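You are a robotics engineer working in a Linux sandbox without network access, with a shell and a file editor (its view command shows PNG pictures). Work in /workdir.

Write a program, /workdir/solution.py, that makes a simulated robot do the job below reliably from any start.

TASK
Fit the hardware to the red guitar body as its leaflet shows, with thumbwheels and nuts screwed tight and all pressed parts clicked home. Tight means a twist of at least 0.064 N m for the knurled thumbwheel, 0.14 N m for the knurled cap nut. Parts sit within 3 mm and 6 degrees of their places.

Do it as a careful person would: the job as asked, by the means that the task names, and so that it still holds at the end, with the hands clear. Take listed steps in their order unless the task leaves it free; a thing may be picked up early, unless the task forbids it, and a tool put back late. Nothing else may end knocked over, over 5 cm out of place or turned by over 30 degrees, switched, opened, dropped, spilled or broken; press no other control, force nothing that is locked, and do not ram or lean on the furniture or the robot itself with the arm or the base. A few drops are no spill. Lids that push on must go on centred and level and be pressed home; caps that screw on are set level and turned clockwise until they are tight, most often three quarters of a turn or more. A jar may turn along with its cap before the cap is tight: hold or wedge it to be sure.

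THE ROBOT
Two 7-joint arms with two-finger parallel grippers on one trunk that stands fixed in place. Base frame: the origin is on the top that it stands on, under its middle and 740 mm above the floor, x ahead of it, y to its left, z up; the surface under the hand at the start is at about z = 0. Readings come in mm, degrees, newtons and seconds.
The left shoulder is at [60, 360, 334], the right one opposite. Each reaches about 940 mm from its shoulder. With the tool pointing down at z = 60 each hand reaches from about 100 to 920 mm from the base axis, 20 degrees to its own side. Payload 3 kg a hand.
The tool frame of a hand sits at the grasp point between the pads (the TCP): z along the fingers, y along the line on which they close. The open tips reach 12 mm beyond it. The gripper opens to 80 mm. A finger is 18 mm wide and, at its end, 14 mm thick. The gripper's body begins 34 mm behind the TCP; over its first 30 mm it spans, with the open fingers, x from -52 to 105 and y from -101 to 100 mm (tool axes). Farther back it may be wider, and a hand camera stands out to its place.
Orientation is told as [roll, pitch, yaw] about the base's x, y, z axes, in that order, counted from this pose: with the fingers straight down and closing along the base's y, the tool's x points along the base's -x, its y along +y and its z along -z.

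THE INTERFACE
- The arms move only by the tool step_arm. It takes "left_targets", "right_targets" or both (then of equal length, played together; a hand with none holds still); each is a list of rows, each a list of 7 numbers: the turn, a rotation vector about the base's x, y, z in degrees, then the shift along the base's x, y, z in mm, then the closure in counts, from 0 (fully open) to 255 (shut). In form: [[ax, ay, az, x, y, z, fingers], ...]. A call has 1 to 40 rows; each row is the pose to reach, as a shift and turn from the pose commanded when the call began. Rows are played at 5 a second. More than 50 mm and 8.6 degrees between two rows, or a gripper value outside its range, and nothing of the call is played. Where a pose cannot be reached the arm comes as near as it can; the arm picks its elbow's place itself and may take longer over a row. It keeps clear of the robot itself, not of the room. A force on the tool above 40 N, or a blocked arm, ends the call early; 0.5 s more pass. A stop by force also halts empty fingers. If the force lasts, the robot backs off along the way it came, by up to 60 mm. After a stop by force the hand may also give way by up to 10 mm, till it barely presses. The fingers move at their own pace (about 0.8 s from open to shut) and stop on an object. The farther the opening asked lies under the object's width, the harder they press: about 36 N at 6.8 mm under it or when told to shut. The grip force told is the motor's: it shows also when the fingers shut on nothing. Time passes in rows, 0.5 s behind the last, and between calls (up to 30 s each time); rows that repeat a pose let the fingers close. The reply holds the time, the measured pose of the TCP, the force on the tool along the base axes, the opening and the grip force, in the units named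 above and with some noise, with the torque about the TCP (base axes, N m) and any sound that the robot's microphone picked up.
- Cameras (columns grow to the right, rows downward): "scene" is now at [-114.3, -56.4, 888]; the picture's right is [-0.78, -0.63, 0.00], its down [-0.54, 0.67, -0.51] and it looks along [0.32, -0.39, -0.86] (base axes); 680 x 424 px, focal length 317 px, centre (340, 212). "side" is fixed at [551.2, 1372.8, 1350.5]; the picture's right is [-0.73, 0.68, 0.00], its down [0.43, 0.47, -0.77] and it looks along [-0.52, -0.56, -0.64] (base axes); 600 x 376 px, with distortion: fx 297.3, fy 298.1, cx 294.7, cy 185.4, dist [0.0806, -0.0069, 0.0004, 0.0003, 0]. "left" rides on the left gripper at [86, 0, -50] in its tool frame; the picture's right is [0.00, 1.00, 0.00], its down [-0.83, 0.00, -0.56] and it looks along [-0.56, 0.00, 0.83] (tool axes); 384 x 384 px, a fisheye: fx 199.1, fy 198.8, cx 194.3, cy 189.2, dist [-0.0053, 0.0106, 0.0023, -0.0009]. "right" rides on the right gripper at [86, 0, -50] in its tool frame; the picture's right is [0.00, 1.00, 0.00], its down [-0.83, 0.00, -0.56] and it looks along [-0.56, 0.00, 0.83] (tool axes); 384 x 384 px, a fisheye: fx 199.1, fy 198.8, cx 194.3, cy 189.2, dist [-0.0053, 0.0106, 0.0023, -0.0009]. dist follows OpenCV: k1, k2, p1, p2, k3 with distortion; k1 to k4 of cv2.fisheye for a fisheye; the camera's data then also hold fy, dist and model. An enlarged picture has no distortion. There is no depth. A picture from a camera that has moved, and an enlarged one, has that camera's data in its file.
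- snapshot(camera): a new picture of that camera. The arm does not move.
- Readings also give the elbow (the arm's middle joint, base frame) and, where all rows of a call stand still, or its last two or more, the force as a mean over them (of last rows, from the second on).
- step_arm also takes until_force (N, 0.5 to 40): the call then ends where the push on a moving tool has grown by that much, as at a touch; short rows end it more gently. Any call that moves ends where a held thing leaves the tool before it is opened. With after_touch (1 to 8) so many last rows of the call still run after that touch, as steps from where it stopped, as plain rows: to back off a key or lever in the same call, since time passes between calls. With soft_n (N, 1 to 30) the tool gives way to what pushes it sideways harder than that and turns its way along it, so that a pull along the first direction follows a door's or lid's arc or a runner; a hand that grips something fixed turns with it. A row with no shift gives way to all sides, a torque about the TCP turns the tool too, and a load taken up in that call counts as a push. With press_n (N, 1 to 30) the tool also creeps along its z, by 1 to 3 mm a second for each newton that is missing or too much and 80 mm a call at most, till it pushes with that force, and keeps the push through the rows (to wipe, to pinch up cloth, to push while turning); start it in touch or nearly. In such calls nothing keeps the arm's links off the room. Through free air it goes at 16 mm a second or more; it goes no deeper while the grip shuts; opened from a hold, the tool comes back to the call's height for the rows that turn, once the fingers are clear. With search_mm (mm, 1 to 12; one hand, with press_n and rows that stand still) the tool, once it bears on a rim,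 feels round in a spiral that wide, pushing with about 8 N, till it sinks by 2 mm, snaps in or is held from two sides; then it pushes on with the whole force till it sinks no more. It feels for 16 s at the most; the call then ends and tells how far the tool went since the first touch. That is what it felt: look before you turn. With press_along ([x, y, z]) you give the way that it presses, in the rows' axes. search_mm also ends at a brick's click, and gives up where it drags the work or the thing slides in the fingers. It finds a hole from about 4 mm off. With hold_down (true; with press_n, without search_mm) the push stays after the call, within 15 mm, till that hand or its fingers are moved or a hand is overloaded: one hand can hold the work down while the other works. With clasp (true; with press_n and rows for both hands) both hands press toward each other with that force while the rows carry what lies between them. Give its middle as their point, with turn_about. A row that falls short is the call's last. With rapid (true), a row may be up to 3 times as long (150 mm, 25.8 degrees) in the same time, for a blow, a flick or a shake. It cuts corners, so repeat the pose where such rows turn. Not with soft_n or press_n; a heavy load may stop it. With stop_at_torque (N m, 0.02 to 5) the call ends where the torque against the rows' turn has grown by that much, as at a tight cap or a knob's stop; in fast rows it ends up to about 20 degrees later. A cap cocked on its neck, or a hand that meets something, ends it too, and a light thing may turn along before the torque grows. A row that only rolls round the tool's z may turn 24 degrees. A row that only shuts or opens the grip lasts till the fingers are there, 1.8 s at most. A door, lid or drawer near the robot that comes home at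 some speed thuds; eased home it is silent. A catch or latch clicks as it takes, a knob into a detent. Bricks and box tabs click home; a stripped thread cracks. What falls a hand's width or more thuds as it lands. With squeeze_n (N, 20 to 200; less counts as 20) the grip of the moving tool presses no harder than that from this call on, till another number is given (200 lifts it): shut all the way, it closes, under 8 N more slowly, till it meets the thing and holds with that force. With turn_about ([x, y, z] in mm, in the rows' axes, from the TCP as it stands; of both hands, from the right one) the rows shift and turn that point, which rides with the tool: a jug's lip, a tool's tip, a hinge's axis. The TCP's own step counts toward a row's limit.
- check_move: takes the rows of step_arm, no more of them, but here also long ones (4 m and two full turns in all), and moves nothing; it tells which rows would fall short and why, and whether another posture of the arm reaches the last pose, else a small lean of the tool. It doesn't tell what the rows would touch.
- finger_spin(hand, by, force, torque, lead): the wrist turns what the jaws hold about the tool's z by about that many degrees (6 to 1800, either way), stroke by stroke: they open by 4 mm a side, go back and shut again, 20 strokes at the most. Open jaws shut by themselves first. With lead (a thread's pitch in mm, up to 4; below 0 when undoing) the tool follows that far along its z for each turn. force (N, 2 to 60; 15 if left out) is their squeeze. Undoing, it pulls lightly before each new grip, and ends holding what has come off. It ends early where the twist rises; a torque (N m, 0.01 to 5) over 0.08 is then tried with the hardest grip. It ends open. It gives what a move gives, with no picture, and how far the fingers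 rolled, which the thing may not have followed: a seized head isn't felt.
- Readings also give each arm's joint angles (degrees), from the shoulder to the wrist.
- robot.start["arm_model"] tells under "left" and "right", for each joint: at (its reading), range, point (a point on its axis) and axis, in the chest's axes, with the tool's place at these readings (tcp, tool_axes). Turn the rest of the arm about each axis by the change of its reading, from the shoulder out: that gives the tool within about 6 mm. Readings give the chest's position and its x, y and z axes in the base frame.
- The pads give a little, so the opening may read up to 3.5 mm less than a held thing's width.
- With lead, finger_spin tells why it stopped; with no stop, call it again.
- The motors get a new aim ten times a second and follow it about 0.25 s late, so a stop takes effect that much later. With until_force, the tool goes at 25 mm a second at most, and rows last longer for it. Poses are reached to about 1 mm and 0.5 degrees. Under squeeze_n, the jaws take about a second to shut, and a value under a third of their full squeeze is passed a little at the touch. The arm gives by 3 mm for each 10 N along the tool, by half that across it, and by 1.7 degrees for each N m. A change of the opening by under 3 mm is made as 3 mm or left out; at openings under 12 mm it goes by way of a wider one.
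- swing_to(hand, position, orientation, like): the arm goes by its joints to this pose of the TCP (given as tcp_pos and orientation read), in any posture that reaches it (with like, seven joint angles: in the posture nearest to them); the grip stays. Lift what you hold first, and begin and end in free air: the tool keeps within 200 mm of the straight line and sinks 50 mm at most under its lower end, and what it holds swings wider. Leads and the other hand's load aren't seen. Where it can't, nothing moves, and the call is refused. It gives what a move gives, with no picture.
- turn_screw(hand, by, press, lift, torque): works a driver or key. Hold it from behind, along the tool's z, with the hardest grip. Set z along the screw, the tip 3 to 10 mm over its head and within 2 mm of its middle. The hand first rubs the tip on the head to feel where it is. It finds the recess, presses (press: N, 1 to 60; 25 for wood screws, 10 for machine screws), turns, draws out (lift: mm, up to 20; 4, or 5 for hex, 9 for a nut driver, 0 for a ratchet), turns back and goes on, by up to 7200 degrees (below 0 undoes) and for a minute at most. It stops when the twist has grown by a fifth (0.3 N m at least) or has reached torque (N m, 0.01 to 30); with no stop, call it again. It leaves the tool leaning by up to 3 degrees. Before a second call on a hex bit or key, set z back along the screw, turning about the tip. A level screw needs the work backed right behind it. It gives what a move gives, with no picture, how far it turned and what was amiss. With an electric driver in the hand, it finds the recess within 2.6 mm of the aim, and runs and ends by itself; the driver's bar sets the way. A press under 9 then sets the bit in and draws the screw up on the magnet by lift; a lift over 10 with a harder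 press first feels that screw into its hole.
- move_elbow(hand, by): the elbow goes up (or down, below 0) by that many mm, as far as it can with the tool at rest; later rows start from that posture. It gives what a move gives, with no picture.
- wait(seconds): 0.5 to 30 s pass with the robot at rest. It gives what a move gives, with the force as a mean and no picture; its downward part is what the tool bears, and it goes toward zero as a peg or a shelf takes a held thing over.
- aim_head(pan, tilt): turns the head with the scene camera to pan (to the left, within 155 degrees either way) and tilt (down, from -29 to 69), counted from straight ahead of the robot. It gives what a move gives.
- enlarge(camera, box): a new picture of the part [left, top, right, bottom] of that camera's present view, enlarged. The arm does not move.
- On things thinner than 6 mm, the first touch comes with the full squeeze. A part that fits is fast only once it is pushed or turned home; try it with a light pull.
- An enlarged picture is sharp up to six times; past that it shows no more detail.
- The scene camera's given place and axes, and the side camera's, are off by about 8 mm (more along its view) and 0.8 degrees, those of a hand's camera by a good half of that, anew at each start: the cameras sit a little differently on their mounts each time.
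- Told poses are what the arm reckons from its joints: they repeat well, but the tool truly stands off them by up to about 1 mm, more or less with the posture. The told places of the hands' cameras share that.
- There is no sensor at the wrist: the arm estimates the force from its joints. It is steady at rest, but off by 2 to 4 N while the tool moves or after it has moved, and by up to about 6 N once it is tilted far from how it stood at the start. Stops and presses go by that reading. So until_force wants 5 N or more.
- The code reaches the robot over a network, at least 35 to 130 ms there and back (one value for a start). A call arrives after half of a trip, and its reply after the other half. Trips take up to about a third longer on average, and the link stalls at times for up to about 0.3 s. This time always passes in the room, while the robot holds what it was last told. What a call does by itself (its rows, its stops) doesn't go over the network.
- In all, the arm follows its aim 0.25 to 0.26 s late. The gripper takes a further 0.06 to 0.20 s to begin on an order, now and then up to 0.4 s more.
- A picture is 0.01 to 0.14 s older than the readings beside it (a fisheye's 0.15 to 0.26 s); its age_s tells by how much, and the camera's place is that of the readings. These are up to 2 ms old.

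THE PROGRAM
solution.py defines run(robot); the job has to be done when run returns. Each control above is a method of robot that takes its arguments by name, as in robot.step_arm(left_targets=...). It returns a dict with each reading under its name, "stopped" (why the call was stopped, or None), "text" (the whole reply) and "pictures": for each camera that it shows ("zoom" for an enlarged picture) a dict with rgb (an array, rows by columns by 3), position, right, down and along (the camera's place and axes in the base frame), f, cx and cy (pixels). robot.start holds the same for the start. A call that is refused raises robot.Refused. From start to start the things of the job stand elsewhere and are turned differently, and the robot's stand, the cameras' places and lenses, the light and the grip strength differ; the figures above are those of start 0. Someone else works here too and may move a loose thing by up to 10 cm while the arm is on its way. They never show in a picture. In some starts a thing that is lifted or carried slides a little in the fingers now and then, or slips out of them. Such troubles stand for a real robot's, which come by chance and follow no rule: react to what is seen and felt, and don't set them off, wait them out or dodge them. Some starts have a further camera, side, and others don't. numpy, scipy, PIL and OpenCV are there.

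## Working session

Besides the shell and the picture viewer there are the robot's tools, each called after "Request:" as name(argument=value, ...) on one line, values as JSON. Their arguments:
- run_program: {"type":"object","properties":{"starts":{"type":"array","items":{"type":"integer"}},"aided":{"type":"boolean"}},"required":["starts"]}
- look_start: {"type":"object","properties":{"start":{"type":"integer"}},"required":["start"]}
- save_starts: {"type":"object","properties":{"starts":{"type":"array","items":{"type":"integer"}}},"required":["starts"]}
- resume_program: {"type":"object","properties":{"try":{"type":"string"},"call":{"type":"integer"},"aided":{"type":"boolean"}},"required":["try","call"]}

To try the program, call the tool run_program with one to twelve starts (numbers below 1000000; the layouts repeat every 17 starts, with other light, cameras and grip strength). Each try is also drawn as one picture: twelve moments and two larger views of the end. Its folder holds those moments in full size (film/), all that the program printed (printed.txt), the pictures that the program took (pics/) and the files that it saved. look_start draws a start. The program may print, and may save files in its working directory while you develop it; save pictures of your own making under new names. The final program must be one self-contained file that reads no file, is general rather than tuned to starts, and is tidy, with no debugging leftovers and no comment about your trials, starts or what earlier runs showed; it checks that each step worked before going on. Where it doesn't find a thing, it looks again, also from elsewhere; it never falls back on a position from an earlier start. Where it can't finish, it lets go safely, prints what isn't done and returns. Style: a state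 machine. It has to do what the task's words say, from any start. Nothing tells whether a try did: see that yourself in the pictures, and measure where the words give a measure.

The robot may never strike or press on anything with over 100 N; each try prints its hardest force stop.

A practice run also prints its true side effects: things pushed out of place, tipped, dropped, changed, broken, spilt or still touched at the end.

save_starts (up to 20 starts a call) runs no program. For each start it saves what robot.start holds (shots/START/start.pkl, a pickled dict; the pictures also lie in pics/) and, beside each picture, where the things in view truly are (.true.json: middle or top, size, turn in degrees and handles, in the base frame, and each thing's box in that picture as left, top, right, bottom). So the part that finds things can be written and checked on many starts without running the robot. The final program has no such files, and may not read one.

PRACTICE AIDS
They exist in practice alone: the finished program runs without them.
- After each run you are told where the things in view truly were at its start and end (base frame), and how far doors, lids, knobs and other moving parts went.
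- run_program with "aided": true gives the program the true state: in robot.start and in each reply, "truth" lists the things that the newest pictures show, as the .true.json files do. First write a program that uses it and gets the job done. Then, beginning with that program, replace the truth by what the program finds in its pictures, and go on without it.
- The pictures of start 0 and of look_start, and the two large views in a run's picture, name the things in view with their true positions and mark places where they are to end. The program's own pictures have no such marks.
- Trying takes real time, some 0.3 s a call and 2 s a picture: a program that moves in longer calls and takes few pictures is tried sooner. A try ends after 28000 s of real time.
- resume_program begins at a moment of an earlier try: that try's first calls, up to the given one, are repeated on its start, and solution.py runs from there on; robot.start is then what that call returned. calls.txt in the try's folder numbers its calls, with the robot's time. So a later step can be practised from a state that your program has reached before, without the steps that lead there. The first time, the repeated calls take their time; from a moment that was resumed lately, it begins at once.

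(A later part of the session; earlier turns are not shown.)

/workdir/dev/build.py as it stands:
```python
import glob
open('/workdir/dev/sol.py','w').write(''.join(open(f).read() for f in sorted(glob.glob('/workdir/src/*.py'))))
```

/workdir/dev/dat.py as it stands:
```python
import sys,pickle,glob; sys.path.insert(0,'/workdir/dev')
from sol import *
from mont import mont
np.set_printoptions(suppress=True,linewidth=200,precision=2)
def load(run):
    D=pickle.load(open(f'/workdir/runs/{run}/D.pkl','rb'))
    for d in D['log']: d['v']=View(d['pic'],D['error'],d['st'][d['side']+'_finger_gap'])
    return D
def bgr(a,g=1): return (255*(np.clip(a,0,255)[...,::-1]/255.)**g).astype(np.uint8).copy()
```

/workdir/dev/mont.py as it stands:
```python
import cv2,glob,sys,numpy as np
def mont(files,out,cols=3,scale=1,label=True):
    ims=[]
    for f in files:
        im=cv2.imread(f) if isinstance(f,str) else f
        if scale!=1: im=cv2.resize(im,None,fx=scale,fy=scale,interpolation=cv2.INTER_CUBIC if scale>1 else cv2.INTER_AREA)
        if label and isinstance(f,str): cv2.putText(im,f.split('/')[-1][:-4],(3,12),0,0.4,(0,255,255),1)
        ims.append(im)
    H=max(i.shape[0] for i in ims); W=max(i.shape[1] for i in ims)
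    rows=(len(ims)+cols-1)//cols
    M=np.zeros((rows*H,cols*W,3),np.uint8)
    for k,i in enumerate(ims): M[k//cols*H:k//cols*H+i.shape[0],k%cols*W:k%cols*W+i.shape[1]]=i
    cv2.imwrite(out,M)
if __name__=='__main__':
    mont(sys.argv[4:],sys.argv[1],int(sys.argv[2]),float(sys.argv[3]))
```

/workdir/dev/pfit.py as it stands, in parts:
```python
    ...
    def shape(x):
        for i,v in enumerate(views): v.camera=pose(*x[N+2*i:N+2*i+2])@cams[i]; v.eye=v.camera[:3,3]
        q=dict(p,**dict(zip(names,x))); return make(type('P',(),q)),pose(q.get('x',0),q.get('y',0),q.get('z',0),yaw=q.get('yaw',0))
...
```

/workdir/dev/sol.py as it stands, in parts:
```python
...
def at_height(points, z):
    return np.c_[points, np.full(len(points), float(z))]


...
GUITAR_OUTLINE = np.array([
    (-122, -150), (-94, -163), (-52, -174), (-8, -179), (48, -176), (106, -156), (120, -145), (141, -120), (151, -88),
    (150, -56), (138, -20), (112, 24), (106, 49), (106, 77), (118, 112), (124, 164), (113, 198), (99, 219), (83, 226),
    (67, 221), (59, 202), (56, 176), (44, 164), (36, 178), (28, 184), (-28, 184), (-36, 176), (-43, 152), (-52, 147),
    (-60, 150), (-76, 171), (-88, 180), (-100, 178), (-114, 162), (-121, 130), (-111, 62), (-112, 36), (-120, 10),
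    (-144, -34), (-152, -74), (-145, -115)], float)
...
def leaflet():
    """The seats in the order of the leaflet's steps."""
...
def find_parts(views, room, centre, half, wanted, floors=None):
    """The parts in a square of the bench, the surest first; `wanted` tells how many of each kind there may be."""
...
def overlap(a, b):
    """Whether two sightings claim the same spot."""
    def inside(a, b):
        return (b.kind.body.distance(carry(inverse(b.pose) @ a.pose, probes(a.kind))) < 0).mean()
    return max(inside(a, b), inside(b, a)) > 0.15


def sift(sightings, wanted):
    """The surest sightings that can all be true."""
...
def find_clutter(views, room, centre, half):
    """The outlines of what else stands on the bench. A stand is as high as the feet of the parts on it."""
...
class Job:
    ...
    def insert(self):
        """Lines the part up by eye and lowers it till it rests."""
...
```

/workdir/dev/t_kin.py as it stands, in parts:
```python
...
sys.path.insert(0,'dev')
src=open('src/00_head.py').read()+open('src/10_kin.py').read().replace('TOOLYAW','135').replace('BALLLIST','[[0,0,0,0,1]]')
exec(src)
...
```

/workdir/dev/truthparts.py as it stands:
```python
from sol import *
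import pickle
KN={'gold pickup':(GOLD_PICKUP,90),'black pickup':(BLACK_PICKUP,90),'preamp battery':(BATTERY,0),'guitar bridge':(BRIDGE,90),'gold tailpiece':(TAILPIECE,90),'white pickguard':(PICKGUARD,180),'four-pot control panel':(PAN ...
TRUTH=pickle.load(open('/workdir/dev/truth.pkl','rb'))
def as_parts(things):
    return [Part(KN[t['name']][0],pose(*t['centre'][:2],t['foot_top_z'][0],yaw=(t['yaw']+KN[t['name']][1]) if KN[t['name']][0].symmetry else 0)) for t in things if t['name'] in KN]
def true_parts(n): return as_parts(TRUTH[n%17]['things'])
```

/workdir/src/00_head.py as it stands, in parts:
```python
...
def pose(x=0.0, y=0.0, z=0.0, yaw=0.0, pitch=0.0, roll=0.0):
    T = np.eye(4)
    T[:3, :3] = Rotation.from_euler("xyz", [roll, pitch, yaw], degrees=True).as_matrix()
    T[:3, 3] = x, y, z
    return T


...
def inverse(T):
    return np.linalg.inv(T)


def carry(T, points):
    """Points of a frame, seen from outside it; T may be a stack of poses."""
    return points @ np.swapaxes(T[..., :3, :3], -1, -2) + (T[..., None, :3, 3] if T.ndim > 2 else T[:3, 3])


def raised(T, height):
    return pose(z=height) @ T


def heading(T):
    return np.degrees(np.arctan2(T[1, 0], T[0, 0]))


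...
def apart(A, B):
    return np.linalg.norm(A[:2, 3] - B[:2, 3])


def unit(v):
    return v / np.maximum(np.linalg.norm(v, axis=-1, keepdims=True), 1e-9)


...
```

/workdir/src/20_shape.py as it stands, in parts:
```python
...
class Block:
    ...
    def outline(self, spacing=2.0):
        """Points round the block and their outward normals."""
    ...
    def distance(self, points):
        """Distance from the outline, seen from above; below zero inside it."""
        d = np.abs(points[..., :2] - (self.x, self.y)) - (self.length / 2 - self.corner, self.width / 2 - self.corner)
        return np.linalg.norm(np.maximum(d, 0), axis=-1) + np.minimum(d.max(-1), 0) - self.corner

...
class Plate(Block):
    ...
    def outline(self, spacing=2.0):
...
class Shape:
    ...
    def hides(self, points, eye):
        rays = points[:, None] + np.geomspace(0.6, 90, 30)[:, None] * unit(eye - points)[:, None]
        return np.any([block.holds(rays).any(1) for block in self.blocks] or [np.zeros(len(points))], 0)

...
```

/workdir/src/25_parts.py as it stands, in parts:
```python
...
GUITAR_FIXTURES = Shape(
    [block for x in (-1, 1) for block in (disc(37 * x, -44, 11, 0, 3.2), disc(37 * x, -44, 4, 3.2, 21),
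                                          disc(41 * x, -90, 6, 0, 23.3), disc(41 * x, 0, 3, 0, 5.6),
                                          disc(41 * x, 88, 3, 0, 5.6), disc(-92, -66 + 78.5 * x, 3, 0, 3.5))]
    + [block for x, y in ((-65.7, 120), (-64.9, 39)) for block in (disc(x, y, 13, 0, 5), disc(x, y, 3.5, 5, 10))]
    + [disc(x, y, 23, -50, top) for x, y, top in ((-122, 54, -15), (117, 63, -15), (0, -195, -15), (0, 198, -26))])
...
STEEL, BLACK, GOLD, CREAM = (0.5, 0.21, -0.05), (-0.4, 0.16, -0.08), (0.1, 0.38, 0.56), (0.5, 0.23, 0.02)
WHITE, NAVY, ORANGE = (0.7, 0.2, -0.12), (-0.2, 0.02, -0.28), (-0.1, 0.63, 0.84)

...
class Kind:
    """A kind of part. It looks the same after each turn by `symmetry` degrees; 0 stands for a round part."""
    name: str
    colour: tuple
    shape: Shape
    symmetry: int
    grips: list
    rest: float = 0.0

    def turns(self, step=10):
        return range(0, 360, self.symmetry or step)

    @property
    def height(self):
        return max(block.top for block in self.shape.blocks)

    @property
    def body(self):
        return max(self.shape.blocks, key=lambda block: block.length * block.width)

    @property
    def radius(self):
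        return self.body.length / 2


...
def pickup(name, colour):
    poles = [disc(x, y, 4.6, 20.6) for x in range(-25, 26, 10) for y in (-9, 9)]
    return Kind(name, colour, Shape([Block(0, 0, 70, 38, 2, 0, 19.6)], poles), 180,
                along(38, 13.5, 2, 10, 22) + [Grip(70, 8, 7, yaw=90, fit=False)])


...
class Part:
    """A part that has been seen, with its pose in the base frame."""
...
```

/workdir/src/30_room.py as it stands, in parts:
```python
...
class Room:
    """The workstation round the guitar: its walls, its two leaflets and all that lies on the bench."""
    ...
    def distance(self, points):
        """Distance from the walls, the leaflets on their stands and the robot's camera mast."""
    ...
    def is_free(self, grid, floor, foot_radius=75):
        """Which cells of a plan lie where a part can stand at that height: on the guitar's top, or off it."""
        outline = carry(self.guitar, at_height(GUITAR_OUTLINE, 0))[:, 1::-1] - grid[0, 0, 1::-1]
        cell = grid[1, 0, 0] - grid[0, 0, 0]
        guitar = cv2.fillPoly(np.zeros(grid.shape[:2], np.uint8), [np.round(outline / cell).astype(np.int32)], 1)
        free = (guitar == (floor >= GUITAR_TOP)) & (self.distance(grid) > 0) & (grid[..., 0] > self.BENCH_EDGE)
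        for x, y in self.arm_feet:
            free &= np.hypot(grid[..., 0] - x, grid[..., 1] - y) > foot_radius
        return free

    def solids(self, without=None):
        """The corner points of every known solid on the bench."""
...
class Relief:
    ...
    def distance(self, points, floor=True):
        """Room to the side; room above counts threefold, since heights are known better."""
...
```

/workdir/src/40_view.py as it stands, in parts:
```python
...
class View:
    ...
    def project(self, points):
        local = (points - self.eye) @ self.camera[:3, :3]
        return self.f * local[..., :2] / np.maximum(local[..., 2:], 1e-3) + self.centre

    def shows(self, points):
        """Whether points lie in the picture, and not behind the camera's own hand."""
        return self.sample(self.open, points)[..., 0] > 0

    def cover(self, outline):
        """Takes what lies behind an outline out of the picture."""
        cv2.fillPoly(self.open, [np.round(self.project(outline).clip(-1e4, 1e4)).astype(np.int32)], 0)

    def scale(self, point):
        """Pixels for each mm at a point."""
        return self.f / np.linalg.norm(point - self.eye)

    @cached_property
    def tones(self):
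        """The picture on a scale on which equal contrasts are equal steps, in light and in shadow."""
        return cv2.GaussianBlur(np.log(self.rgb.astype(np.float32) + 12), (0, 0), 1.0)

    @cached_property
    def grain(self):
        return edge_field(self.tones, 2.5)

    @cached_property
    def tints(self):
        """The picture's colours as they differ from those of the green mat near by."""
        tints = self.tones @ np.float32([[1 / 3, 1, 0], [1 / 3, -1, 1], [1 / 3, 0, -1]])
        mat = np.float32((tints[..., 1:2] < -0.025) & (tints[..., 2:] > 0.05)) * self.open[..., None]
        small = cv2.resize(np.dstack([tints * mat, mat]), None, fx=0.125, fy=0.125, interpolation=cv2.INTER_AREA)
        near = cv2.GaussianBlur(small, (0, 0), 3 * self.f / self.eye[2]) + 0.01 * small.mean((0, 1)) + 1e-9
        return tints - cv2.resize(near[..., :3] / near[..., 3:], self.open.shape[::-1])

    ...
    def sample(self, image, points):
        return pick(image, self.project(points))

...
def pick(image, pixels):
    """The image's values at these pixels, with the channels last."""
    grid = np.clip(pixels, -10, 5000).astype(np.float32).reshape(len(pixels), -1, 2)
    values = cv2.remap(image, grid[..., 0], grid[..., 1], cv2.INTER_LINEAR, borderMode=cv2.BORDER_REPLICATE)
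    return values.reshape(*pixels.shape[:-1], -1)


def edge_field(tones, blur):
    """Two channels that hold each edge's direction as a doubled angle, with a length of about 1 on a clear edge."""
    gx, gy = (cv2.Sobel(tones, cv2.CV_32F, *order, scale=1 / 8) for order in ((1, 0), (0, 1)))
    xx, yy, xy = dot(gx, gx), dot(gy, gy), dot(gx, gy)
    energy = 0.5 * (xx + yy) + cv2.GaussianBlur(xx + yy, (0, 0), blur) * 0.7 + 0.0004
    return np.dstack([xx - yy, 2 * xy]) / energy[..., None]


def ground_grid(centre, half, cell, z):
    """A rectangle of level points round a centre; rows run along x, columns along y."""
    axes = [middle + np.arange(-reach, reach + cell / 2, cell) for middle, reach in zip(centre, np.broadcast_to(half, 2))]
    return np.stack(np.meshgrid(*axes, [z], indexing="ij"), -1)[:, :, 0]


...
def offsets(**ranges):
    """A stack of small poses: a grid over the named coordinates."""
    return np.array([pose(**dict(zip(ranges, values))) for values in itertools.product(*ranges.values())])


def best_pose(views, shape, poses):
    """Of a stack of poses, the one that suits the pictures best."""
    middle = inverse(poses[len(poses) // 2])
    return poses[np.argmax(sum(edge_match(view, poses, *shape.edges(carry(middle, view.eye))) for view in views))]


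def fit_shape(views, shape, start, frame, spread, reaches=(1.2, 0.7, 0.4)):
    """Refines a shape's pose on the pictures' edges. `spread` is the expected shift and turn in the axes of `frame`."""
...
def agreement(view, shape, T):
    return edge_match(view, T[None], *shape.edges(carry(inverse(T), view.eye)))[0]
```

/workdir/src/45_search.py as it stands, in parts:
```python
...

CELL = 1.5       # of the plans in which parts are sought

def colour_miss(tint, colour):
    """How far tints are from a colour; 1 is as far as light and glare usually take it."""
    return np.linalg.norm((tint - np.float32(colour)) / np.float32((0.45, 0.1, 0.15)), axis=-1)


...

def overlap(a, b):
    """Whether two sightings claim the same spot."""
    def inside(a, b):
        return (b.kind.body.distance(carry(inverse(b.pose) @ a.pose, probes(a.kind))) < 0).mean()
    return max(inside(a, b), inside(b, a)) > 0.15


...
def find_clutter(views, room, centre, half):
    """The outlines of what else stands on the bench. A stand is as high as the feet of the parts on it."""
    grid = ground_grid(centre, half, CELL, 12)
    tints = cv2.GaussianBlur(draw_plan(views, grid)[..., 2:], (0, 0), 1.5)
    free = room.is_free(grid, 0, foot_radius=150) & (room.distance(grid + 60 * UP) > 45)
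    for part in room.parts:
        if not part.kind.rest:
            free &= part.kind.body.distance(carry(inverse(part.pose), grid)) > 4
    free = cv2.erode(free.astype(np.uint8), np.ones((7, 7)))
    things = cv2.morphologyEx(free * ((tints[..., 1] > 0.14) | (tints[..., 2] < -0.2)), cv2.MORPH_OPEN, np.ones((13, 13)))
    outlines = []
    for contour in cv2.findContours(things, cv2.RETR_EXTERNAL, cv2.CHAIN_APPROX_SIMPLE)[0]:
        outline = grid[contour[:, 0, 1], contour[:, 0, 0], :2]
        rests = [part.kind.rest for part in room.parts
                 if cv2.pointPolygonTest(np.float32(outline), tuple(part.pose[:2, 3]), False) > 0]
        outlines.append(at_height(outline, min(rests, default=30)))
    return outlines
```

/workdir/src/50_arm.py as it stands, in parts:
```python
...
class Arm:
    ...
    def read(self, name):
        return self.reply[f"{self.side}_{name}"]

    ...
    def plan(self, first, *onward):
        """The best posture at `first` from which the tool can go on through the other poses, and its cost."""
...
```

```bash
cd /workdir; cat > dev/t13.py <<'E'
import sys,time; sys.path.insert(0,'/workdir/dev')
from dat import *
from truthparts import *
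cv2.setNumThreads(1)
W=Counter(s.kind for s in leaflet())
def setup(n):
    run=glob.glob('runs/02[12]_start%d/D.pkl'%(102+n))[0].split('/')[1]; D=load(run); G=D['G']; vs=[d['v'] for d in D['log'] if d['tag']=='SURVEY']
    room=Room(); room.guitar=G; room.arm_feet=[(60,360),(60,-360)]
    for v in vs: v.cover(carry(G,at_height(GUITAR_OUTLINE,0)))
    return vs,room,G
if __name__=='__main__':
  for n in map(int,sys.argv[1:]):
    vs,room,G=setup(n); t0=time.time(); c,h=carry(G,np.array([-35.0,110,0])),(400,565)
    F=find_parts(vs,room,c,h,W); TP=true_parts(n); room.parts=S=sift(F,W); print(n,len(vs),'views %.0fs'%(time.time()-t0),len(S))
    room.clutter=find_clutter(vs,room,c,h); pickle.dump(room,open('dev/rooms/%d.pkl'%n,'wb'))
    for k,c in W.items():
        def mark(p):
            m=[q for q in TP if apart(q.pose,p.pose)<8]; s='+' if p in S else ''
            if any(q.kind is k for q in m):
                q=[q for q in m if q.kind is k][0]; dy=(heading(p.pose)-heading(q.pose)+k.symmetry/2)%k.symmetry-k.symmetry/2 if k.symmetry else 0
                return s+'%.2f*'%p.score+('!%.1f,%.0f'%(apart(q.pose,p.pose),dy) if apart(q.pose,p.pose)>2.5 or abs(dy)>4 else '')
            return s+'%.2f(%s)'%(p.score,m[0].kind.name.split()[-1][:5] if m else '%d,%d'%tuple(p.pose[:2,3]))
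        L=[p for p in F if p.kind is k]; A=[p for p in S if p.kind is k]; B=[p for p in L if p not in S and not any(overlap(p,q) for q in S)]
        txt=' '.join(mark(p) for p in A+B[:2])
        if len(A)<c or A[-1].score<.55 or (B and A[-1].score-B[0].score<.25) or '!' in txt: print('   %-14s'%k.name,txt)
E
mkdir -p dev/rooms; cat > dev/par.sh <<'E'
#!/bin/bash
# runs a script over all layouts on two cores
export OMP_NUM_THREADS=1 OPENBLAS_NUM_THREADS=1
python3 $1 0 1 2 3 4 5 6 7 8 > /tmp/o1 2>&1 & python3 $1 9 10 11 12 13 14 15 16 > /tmp/o2 2>&1; wait; cat /tmp/o1 /tmp/o2
E
chmod +x dev/par.sh; cat > /tmp/a.py <<'E'
import sys; sys.path.insert(0,'/workdir/dev')
from t13 import *
import cProfile,pstats
vs,room,G=setup(0); c,h=carry(G,np.array([-35.0,110,0])),(400,565)
cProfile.run('find_parts(vs,room,c,h,W)','/tmp/p'); pstats.Stats('/tmp/p').sort_stats('cumtime').print_stats(16)
ims=[]
for n,xy in ((0,(143,-46)),(0,(291,-691)),(2,(505,-306)),(14,(665,-783)),(3,(343,-806))):
    vs,room,G=setup(n); p=np.array([*xy,12.]); V=sorted(vs,key=lambda v:-unit(v.eye-p)[2]*v.shows(p[None])[0])[:4]
    for v in V: ims.append(bgr(cv2.resize(cv2.getRectSubPix(v.rgb,(100,100),tuple(v.project(p))),(200,200),interpolation=cv2.INTER_CUBIC),.75))
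mont(ims,'pics/a.png',4)
E
OMP_NUM_THREADS=1 python3 /tmp/a.py | cut -c1-150
```

```text
Sat Dec 26 14:14:57 2026    /tmp/p

         4491802 function calls (4490734 primitive calls) in 31.281 seconds

   Ordered by: cumulative time
   List reduced from 352 to 16 due to restriction <16>

   ncalls  tottime  percall  cumtime  percall filename:lineno(function)
        1    0.000    0.000   31.281   31.281 {built-in method builtins.exec}
        1    0.001    0.001   31.281   31.281 <string>:1(<module>)
        1    0.003    0.003   31.280   31.280 /workdir/dev/sol.py:839(find_parts)
       14    0.455    0.033   23.455    1.675 /workdir/dev/sol.py:805(likely_poses)
      484   22.357    0.046   22.357    0.046 {matchTemplate}
       96    0.014    0.000    6.167    0.064 /workdir/dev/sol.py:828(examine)
       79    0.010    0.000    3.102    0.039 /workdir/dev/sol.py:732(fit_shape)
      572    0.060    0.000    2.264    0.004 /workdir/dev/sol.py:270(edges)
      978    0.102    0.000    2.069    0.002 /workdir/dev/sol.py:266(hides)
    59325    2.012    0.000    2.012    0.000 {method 'reduce' of 'numpy.ufunc' objects}
     2526    0.057    0.000    1.829    0.001 /workdir/dev/sol.py:209(holds)
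     3089    0.459    0.000    1.784    0.001 /workdir/dev/sol.py:195(distance)
     3696    0.017    0.000    1.720    0.000 /workdir/dev/sol.py:782(probes)
     3952    0.365    0.000    1.609    0.000 /workdir/dev/sol.py:179(outline)
        5    0.263    0.053    1.411    0.282 /workdir/dev/sol.py:768(draw_plan)
```

View /workdir/pics/a.png

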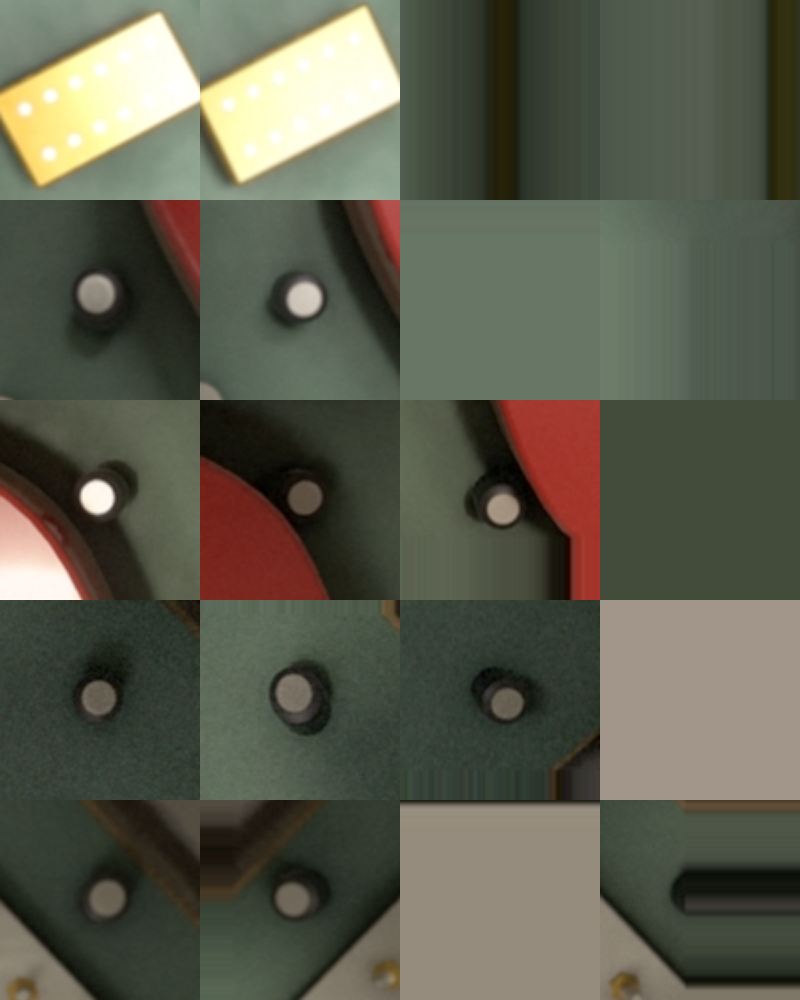

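```bash
cd /workdir; python3 - <<'E'
p='src/45_search.py'; s=open(p).read()
a=s.index('CELL = 1.5'); b=s.index('def overlap')
s=s[:a]+'''def colour_miss(tints, colour):
    """How far tints are from a colour; 1 is as far as the light usually takes it. Glare bleaches gold."""
    miss = np.linalg.norm((tints - np.float32(colour)) / np.float32((0.45, 0.1, 0.15)), axis=-1)
    return np.minimum(miss, 1.2 + 0.4 * colour_miss(tints, GLARE)) if colour is GOLD else miss


def draw_plan(views, grid):
    """The bench from above, in two channels of edges and three of tints. Steep views count most."""
    total, cell = np.zeros((*grid.shape[:2], 6), np.float32), grid[1, 0, 0] - grid[0, 0, 0]
    for view in views:
        cells = 8 * np.argwhere(view.shows(grid[::8, ::8]))
        if len(cells):
            window = tuple(slice(max(low - 8, 0), high + 9) for low, high in zip(cells.min(0), cells.max(0)))
            pixels, blur = view.project(grid[window]), max(0.1, 0.5 * cell * view.f / view.eye[2] - 0.6)
            share = pick(cv2.erode(view.open, np.ones((3, 3))), pixels) * unit(view.eye - grid[window])[..., 2:] ** 8
            edges = edge_field(pick(cv2.GaussianBlur(view.tones, (0, 0), blur), pixels), 1.5)
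            total[window] += share * np.dstack([edges, pick(view.tints, pixels), np.ones_like(share)])
    return total[..., :5] / (total[..., 5:] + 0.01)


@cache
def stencils(kind, cell):
    """For each turn of a part, the directions of its main edges and the places of its colour in a plan."""
    points, tangents = kind.shape.edges(np.array([0, 0, 1e4]))
    level = np.abs(points[:, 2] - kind.body.top - 1.5) < 3
    half, made = int(kind.radius * 1.2 / cell) + 3, []
    for yaw in np.arange(0, kind.symmetry or 1, 70 * cell / kind.radius):
        edge, inner = (np.round(carry(pose(yaw=yaw), spots) / cell).astype(int) + half
                       for spots in (points[level], kind.probes))
        x, y, _ = carry(pose(yaw=yaw), tangents[level]).T
        stencil = np.zeros((2 * half + 1, 2 * half + 1, 3), np.float32)
        np.add.at(stencil[..., :2], (edge[:, 0], edge[:, 1]), np.c_[x * x - y * y, -2 * x * y] / len(x))
        np.add.at(stencil[..., 2], (inner[:, 0], inner[:, 1]), 0.5 / len(inner))
        made.append((yaw, stencil))
    return made


def likely_poses(kind, cell, grid, plan, free, count):
    """The poses, seen from above, at which a plan suits a part best."""
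    layers = np.dstack([plan[..., :2], np.exp(-colour_miss(plan[..., 2:], kind.colour) ** 2 / 4)])
    layers = cv2.copyMakeBorder(layers, *[len(stencils(kind, cell)[0][1]) // 2] * 4, cv2.BORDER_CONSTANT)
    best, yaws = np.zeros(free.shape, np.float32), np.zeros(free.shape)
    for yaw, stencil in stencils(kind, cell):
        match = cv2.matchTemplate(layers, stencil, cv2.TM_CCORR) * free
        yaws[match > best], best = yaw, np.maximum(match, best)
    peaks = np.argwhere((best > 0.25) & (best == cv2.dilate(best, np.ones((9, 9)))))
    peaks = sorted(map(tuple, peaks), key=lambda peak: -best[peak])[:count]
    return [pose(*grid[peak][:2], yaw=yaws[peak]) for peak in peaks]


def colour_penalty(views, kind, T):
    """What a part's score loses if it has the wrong colour in every view."""
    misses = []
    for view in views:
        spots = carry(T, kind.probes[~kind.shape.hides(kind.probes, carry(inverse(T), view.eye))])
        if len(spots) > 4 and view.shows(spots).sum() > 4:
            misses.append(colour_miss(np.median(view.sample(view.tints, spots)[view.shows(spots)], 0), kind.colour))
    return 0.2 * max(0, min(misses, default=9) - 0.9) ** 2


def examine(views, kind, T):
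    """Refines a part's pose on the views that show it best, and scores it."""
    worth = [view.shows(carry(T, kind.probes)).mean() * unit(view.eye - T[:3, 3])[2] for view in views]
    views = [views[k] for k in np.argsort(worth)[:-4:-1] if worth[k] > 0.35]
    if colour_penalty(views, kind, T) > 1.5:
        return Part(kind, T)
    steps = np.arange(-3, 3.1)
    T = best_pose(views, kind.shape, T @ offsets(x=steps, y=steps, yaw=steps[::2] * 30 / kind.radius if kind.symmetry else [0]))
    T = fit_shape(views, kind.shape, T, T, (1.5, 1.5, 0.5, 0, 0, 2 * bool(kind.symmetry)), (1.5, 1.5))
    edges = np.sort([agreement(view, kind.shape, T) for view in views])[-2:].mean()
    return Part(kind, T, edges - colour_penalty(views, kind, T))


def find_parts(views, room, centre, half, wanted, floors=None):
    """Sightings in a rectangle of the bench, the surest first; `wanted` tells how many of each kind there may be."""
    plans, found = {}, []
    for kind, count in wanted.items():
        for floor in floors or [kind.rest]:
            cell, z = 3 if kind.symmetry else 1.5, 4 * round((floor + kind.body.top + 1) / 4)
            if (cell, z) not in plans:
                grid = ground_grid(centre, half, cell, z)
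                plans[cell, z] = grid, draw_plan(views, grid), room.is_free(grid, floor)
            found += [examine(views, kind, raised(T, floor))
                      for T in likely_poses(kind, cell, *plans[cell, z], 2 * count + 2)]
    return sorted(found, key=lambda part: -part.score)


'''+s[b:]
s=s.replace('probes(a.kind)','a.kind.probes').replace('ground_grid(centre, half, CELL, 12)','ground_grid(centre, half, 1.5, 12)')
open(p,'w').write(s)
p='src/25_parts.py'; s=open(p).read()
s=s.replace('WHITE, NAVY, ORANGE = (0.7, 0.2, -0.12), (-0.2, 0.02, -0.28), (-0.1, 0.63, 0.84)','WHITE, NAVY, ORANGE, GLARE = (0.7, 0.2, -0.12), (-0.2, 0.02, -0.28), (-0.1, 0.63, 0.84), (0.6, 0.15, 0.1)')
s=s.replace('''    @property
    def radius(self):''','''    @cached_property
    def probes(self):
        """Points on the part that have its colour."""
        rim, normals = self.body.outline()
        return at_height(rim - min(2.2, self.body.width / 12) * normals, self.body.top)

    @property
    def radius(self):''')
open(p,'w').write(s)
p='src/30_room.py'; s=open(p).read()
s=s.replace('''        for x, y in self.arm_feet:
            free &= np.hypot(grid[..., 0] - x, grid[..., 1] - y) > foot_radius
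''','''        for x, y in self.arm_feet:
            free &= np.hypot(grid[..., 0] - x, grid[..., 1] - y) > foot_radius
        for peg in GUITAR_FIXTURES.blocks[-4:]:
            free &= peg.distance(carry(inverse(self.guitar), grid)) > 3
''')
open(p,'w').write(s)
p='src/20_shape.py'; s=open(p).read()
s=s.replace('''        d = np.abs(points[..., :2] - (self.x, self.y)) - (self.length / 2 - self.corner, self.width / 2 - self.corner)
        return np.linalg.norm(np.maximum(d, 0), axis=-1) + np.minimum(d.max(-1), 0) - self.corner''','''        dx = np.abs(points[..., 0] - self.x) - (self.length / 2 - self.corner)
        dy = np.abs(points[..., 1] - self.y) - (self.width / 2 - self.corner)
        return np.hypot(np.maximum(dx, 0), np.maximum(dy, 0)) + np.minimum(np.maximum(dx, dy), 0) - self.corner''')
open(p,'w').write(s)
p='src/00_head.py'; s=open(p).read()
s=s.replace('''    T = np.eye(4)
    T[:3, :3] = Rotation.from_euler("xyz", [roll, pitch, yaw], degrees=True).as_matrix()
    T[:3, 3] = x, y, z
    return T
''','''    angles = np.radians((yaw, pitch, roll))
    (a, c, e), (b, d, f) = np.cos(angles).tolist(), np.sin(angles).tolist()
    return np.array([[a * c, a * d * f - b * e, a * d * e + b * f, x], [b * c, b * d * f + a * e, b * d * e - a * f, y],
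                     [-d, c * f, c * e, z], [0, 0, 0, 1]])
''')
open(p,'w').write(s)
E
python3 dev/build.py; dev/par.sh dev/t13.py
```

```text
0 25 views 11s 20
   knob           +0.76* +0.76* +0.68* +0.53*
1 25 views 11s 19
   thumbwheel     +1.19(254,-740) +0.46(-28,-293) 0.36(49,-441) 0.22(16,-435)
   bridge         0.28(24,-277) 0.22(566,29)
   gold pickup    +0.45* 0.07(224,54)
2 24 views 11s 20
3 24 views 11s 20
   cap nut        +0.84* +0.79*!2.7,0 0.57(459,-673)
   pickguard      +1.12*!3.0,1 0.60(596,121)
4 23 views 10s 20
5 25 views 10s 20
6 25 views 10s 20
7 24 views 10s 19
   bridge         0.32(557,145) 0.24(553,105)
   knob           +0.80* +0.71* +0.60* +0.55*
8 25 views 10s 19
   bridge         0.25(542,223) 0.24(556,204)
9 24 views 11s 20
10 25 views 11s 19
   bridge         0.25(514,229) 0.24(-1,-434)
   knob           +0.84* +0.82* +0.72* +0.59*!3.0,0
11 24 views 12s 20
   black pickup   +1.11*!2.6,0 0.22(705,-516) -0.08(613,418)
   gold pickup    +0.52*!3.1,0 0.07(613,418)
   pickup ring    +1.18*!2.8,0 +1.12*!2.9,0 0.38(602,424)
   knob           +0.96* +0.81*!2.9,0 +0.80* +0.77*
12 24 views 10s 19
   bridge         0.23(640,444) 0.23(558,406)
   gold pickup    +0.51* 0.05(613,418)
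13 25 views 10s 20
14 24 views 10s 20
15 24 views 10s 20
16 25 views 10s 20
   knob           +0.83(354,-739) +0.82(561,-748) +0.78(564,-814) +0.53(401,-687)
```

```bash
cd /workdir; python3 - <<'E'
p='src/45_search.py'; s=open(p).read()
s=s.replace('''            cell, z = 3 if kind.symmetry else 1.5, 4 * round((floor + kind.body.top + 1) / 4)
''','''            cell = 1.5 if not kind.symmetry else 2 if kind.body.width < 20 else 3
            z = 4 * round((floor + kind.body.top + 1) / 4)
''')
open(p,'w').write(s)
p='src/25_parts.py'; s=open(p).read()
s=s.replace('for x in range(-25, 26, 10) for y in (-9, 9)]','for x in (-25, 25) for y in (-9, 9)]')
open(p,'w').write(s)
E
python3 dev/build.py; dev/par.sh dev/t13.py; cat > /tmp/a.py <<'E'
import sys; sys.path.insert(0,'/workdir/dev')
from t13 import *
ims=[]
for n in (0,1,2,10,11,13):
    vs,room,G=setup(n); room=pickle.load(open('dev/rooms/%d.pkl'%n,'rb'))
    xs=np.arange(740,-60,-2.); ys=np.arange(G[1,3]+700,G[1,3]-460,-2.)
    P=np.stack(np.meshgrid(xs,ys,[10.],indexing='ij'),-1)[:,:,0]
    best=np.zeros(P.shape[:2]); im=np.zeros((*P.shape[:2],3),np.uint8)
    for v in vs:
        w=unit(v.eye-P)[...,2]*v.shows(P); m=w>best; im[m]=v.sample(v.rgb,P)[m]; best=np.maximum(best,w)
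    im=bgr(im,.75); px=lambda Q:np.round(np.c_[ys[0]-Q[:,1],xs[0]-Q[:,0]]/2).astype(np.int32)
    for c in room.clutter: cv2.polylines(im,[px(c)],True,(0,0,255)); cv2.putText(im,'%d'%c[0,2],px(c).mean(0).astype(int),0,.4,(0,0,255))
    for p in room.parts: cv2.polylines(im,[px(carry(p.pose,at_height(p.kind.body.outline()[0],0)))],True,(255,0,255))
    ims.append(im)
mont(ims,'pics/a.png',2)
E
python3 /tmp/a.py
```

```text
0 25 views 13s 20
   knob           +0.76* +0.76* +0.68* +0.53*
1 25 views 13s 20
   thumbwheel     +1.19(254,-740) +0.46(-28,-293) 0.36(49,-441) 0.22(16,-435)
   gold pickup    +0.47* 0.23(224,54)
2 24 views 13s 20
   gold pickup    +0.48* 0.13(341,405)
3 24 views 13s 20
   cap nut        +0.84* +0.79*!2.7,0 0.57(459,-673)
   pickguard      +1.12*!3.0,1 0.60(596,121)
4 23 views 13s 20
5 25 views 12s 20
6 25 views 13s 20
7 24 views 13s 20
   knob           +0.80* +0.71* +0.60* +0.55*
8 25 views 12s 20
9 24 views 13s 20
10 25 views 13s 20
   gold pickup    +0.74*!2.5,-0
   knob           +0.84* +0.82* +0.72* +0.59*!3.0,0
11 24 views 13s 20
   black pickup   +1.06*!2.6,0 0.30(705,-516) 0.03(613,419)
   gold pickup    +0.53*!3.1,0 0.18(613,419)
   pickup ring    +1.18*!2.8,0 +1.12*!2.9,0 0.38(602,424)
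   knob           +0.96* +0.81*!2.9,0 +0.80* +0.77*
12 24 views 13s 20
   gold pickup    +0.51*
13 25 views 13s 20
14 24 views 13s 20
15 24 views 13s 20
16 25 views 13s 20
   knob           +0.83(354,-739) +0.82(561,-748) +0.78(564,-814) +0.53(401,-687)
```

View /workdir/pics/a.png

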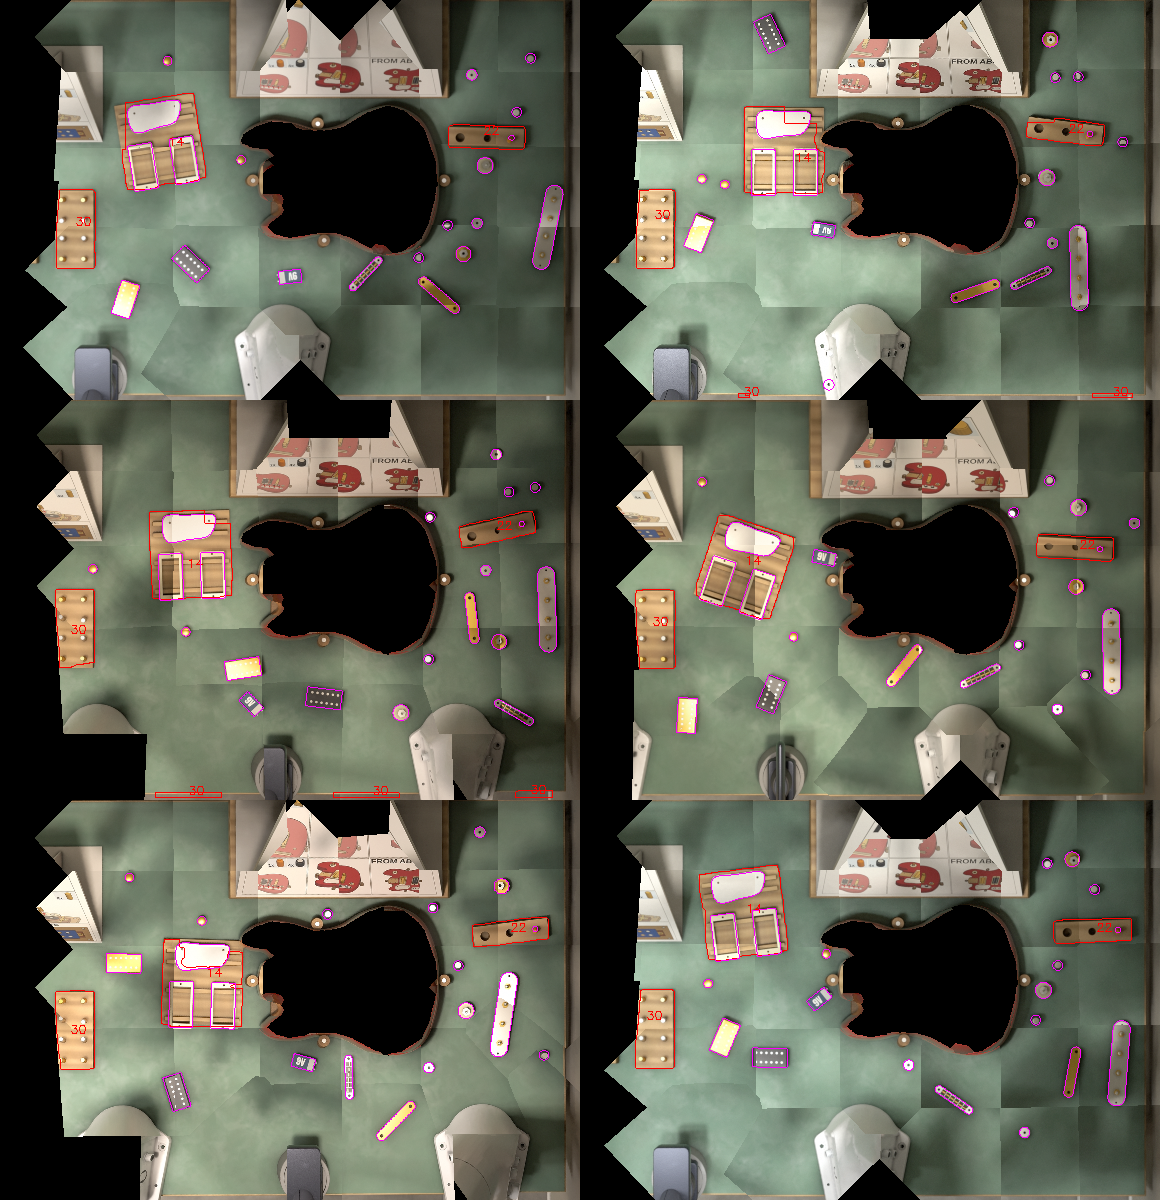

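```bash
cd /workdir; cat > dev/t14.py <<'E'
import sys; sys.path.insert(0,'/workdir/dev')
from t13 import *
for n in map(int,sys.argv[1:]):
    vs,room,G=setup(n); c,h=carry(G,np.array([-35.0,110,0])),(400,565)
    F=find_parts(vs,room,c,h,W+W); S=sift(F,W)
    pickle.dump({k.name:([p.score for p in S if p.kind is k],[(p.score,p.pose[:2,3]-G[:2,3]) for p in F if p.kind is k and not any(overlap(p,q) for q in S)][:1],[p.score for p in F if p.kind is k and not any(overlap(p,q) for q in S if q.kind is k)][:1]) for k in W},open('/tmp/sc%d.pkl'%n,'wb'))
E
dev/par.sh dev/t14.py; python3 - <<'E'
import pickle,numpy as np
A=[pickle.load(open('/tmp/sc%d.pkl'%n,'rb')) for n in range(17)]
for k in A[0]:
    t=np.sort([s for a in A for s in a[k][0]]); f=sorted([s for a in A for s in a[k][1]],key=lambda s:-s[0])
    print('%-14s'%k,t[:3].round(2),'false',[(round(float(s),2),p.round().tolist()) for s,p in f[:3]],'others',np.sort([s for a in A for s in a[k][2]])[-2:].round(2))
E
```

```text
tailpiece      [1.03 1.03 1.03] false [(0.53, [-61.0, -421.0]), (0.47, [-385.0, 210.0]), (0.46, [-360.0, 215.0])] others [0.53 0.58]
thumbwheel     [0.46 0.99 1.07] false [(0.51, [-409.0, -146.0]), (0.51, [-332.0, 17.0]), (0.51, [-330.0, -344.0])] others [0.52 0.58]
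bridge         [0.62 0.63 0.64] false [(0.33, [173.0, 538.0]), (0.32, [170.0, 537.0]), (0.32, [168.0, 538.0])] others [0.32 0.33]
cap nut        [0.78 0.79 0.84] false [(0.58, [27.0, -252.0]), (0.57, [80.0, -275.0]), (0.53, [-7.0, -254.0])] others [0.68 0.72]
battery        [0.74 0.74 0.75] false [(0.29, [-321.0, 135.0]), (0.29, [-321.0, 83.0]), (0.27, [-321.0, 83.0])] others [0.29 0.29]
black pickup   [0.83 0.85 0.9 ] false [(0.35, [325.0, -218.0]), (0.34, [325.0, -218.0]), (0.32, [325.0, -423.0])] others [0.71 0.75]
gold pickup    [0.47 0.48 0.51] false [(0.32, [-6.0, -267.0]), (0.28, [-158.0, 549.0]), (0.27, [-156.0, 549.0])] others [0.76 0.77]
pickguard      [1.11 1.11 1.12] false [(0.73, [-357.0, 72.0]), (0.63, [216.0, 521.0]), (0.62, [216.0, 521.0])] others [0.7  0.73]
pickup ring    [1.07 1.08 1.09] false [(0.48, [89.0, -243.0]), (0.47, [105.0, -228.0]), (0.47, [81.0, -261.0])] others [0.5  0.51]
toggle switch  [0.73 0.77 0.77] false [(0.29, [-321.0, 54.0]), (0.29, [-318.0, 572.0]), (0.28, [-327.0, 572.0])] others [0.57 0.57]
output jack    [0.93 0.95 0.95] false [(0.17, [-321.0, -145.0]), (0.16, [-321.0, -145.0]), (0.16, [-320.0, -145.0])] others [0.58 0.63]
control panel  [0.88 0.9  0.9 ] false [(0.35, [166.0, 513.0]), (0.35, [167.0, 513.0]), (0.34, [167.0, 513.0])] others [0.35 0.35]
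switch cap     [0.63 0.65 0.65] false [(0.35, [-158.0, 569.0]), (0.28, [-38.0, 527.0]), (0.19, [-38.0, 569.0])] others [0.28 0.35]
knob           [0.53 0.53 0.55] false [(0.42, [-265.0, 441.0]), (0.37, [-333.0, -44.0]), (0.32, [-312.0, 493.0])] others [0.5  0.56]
```

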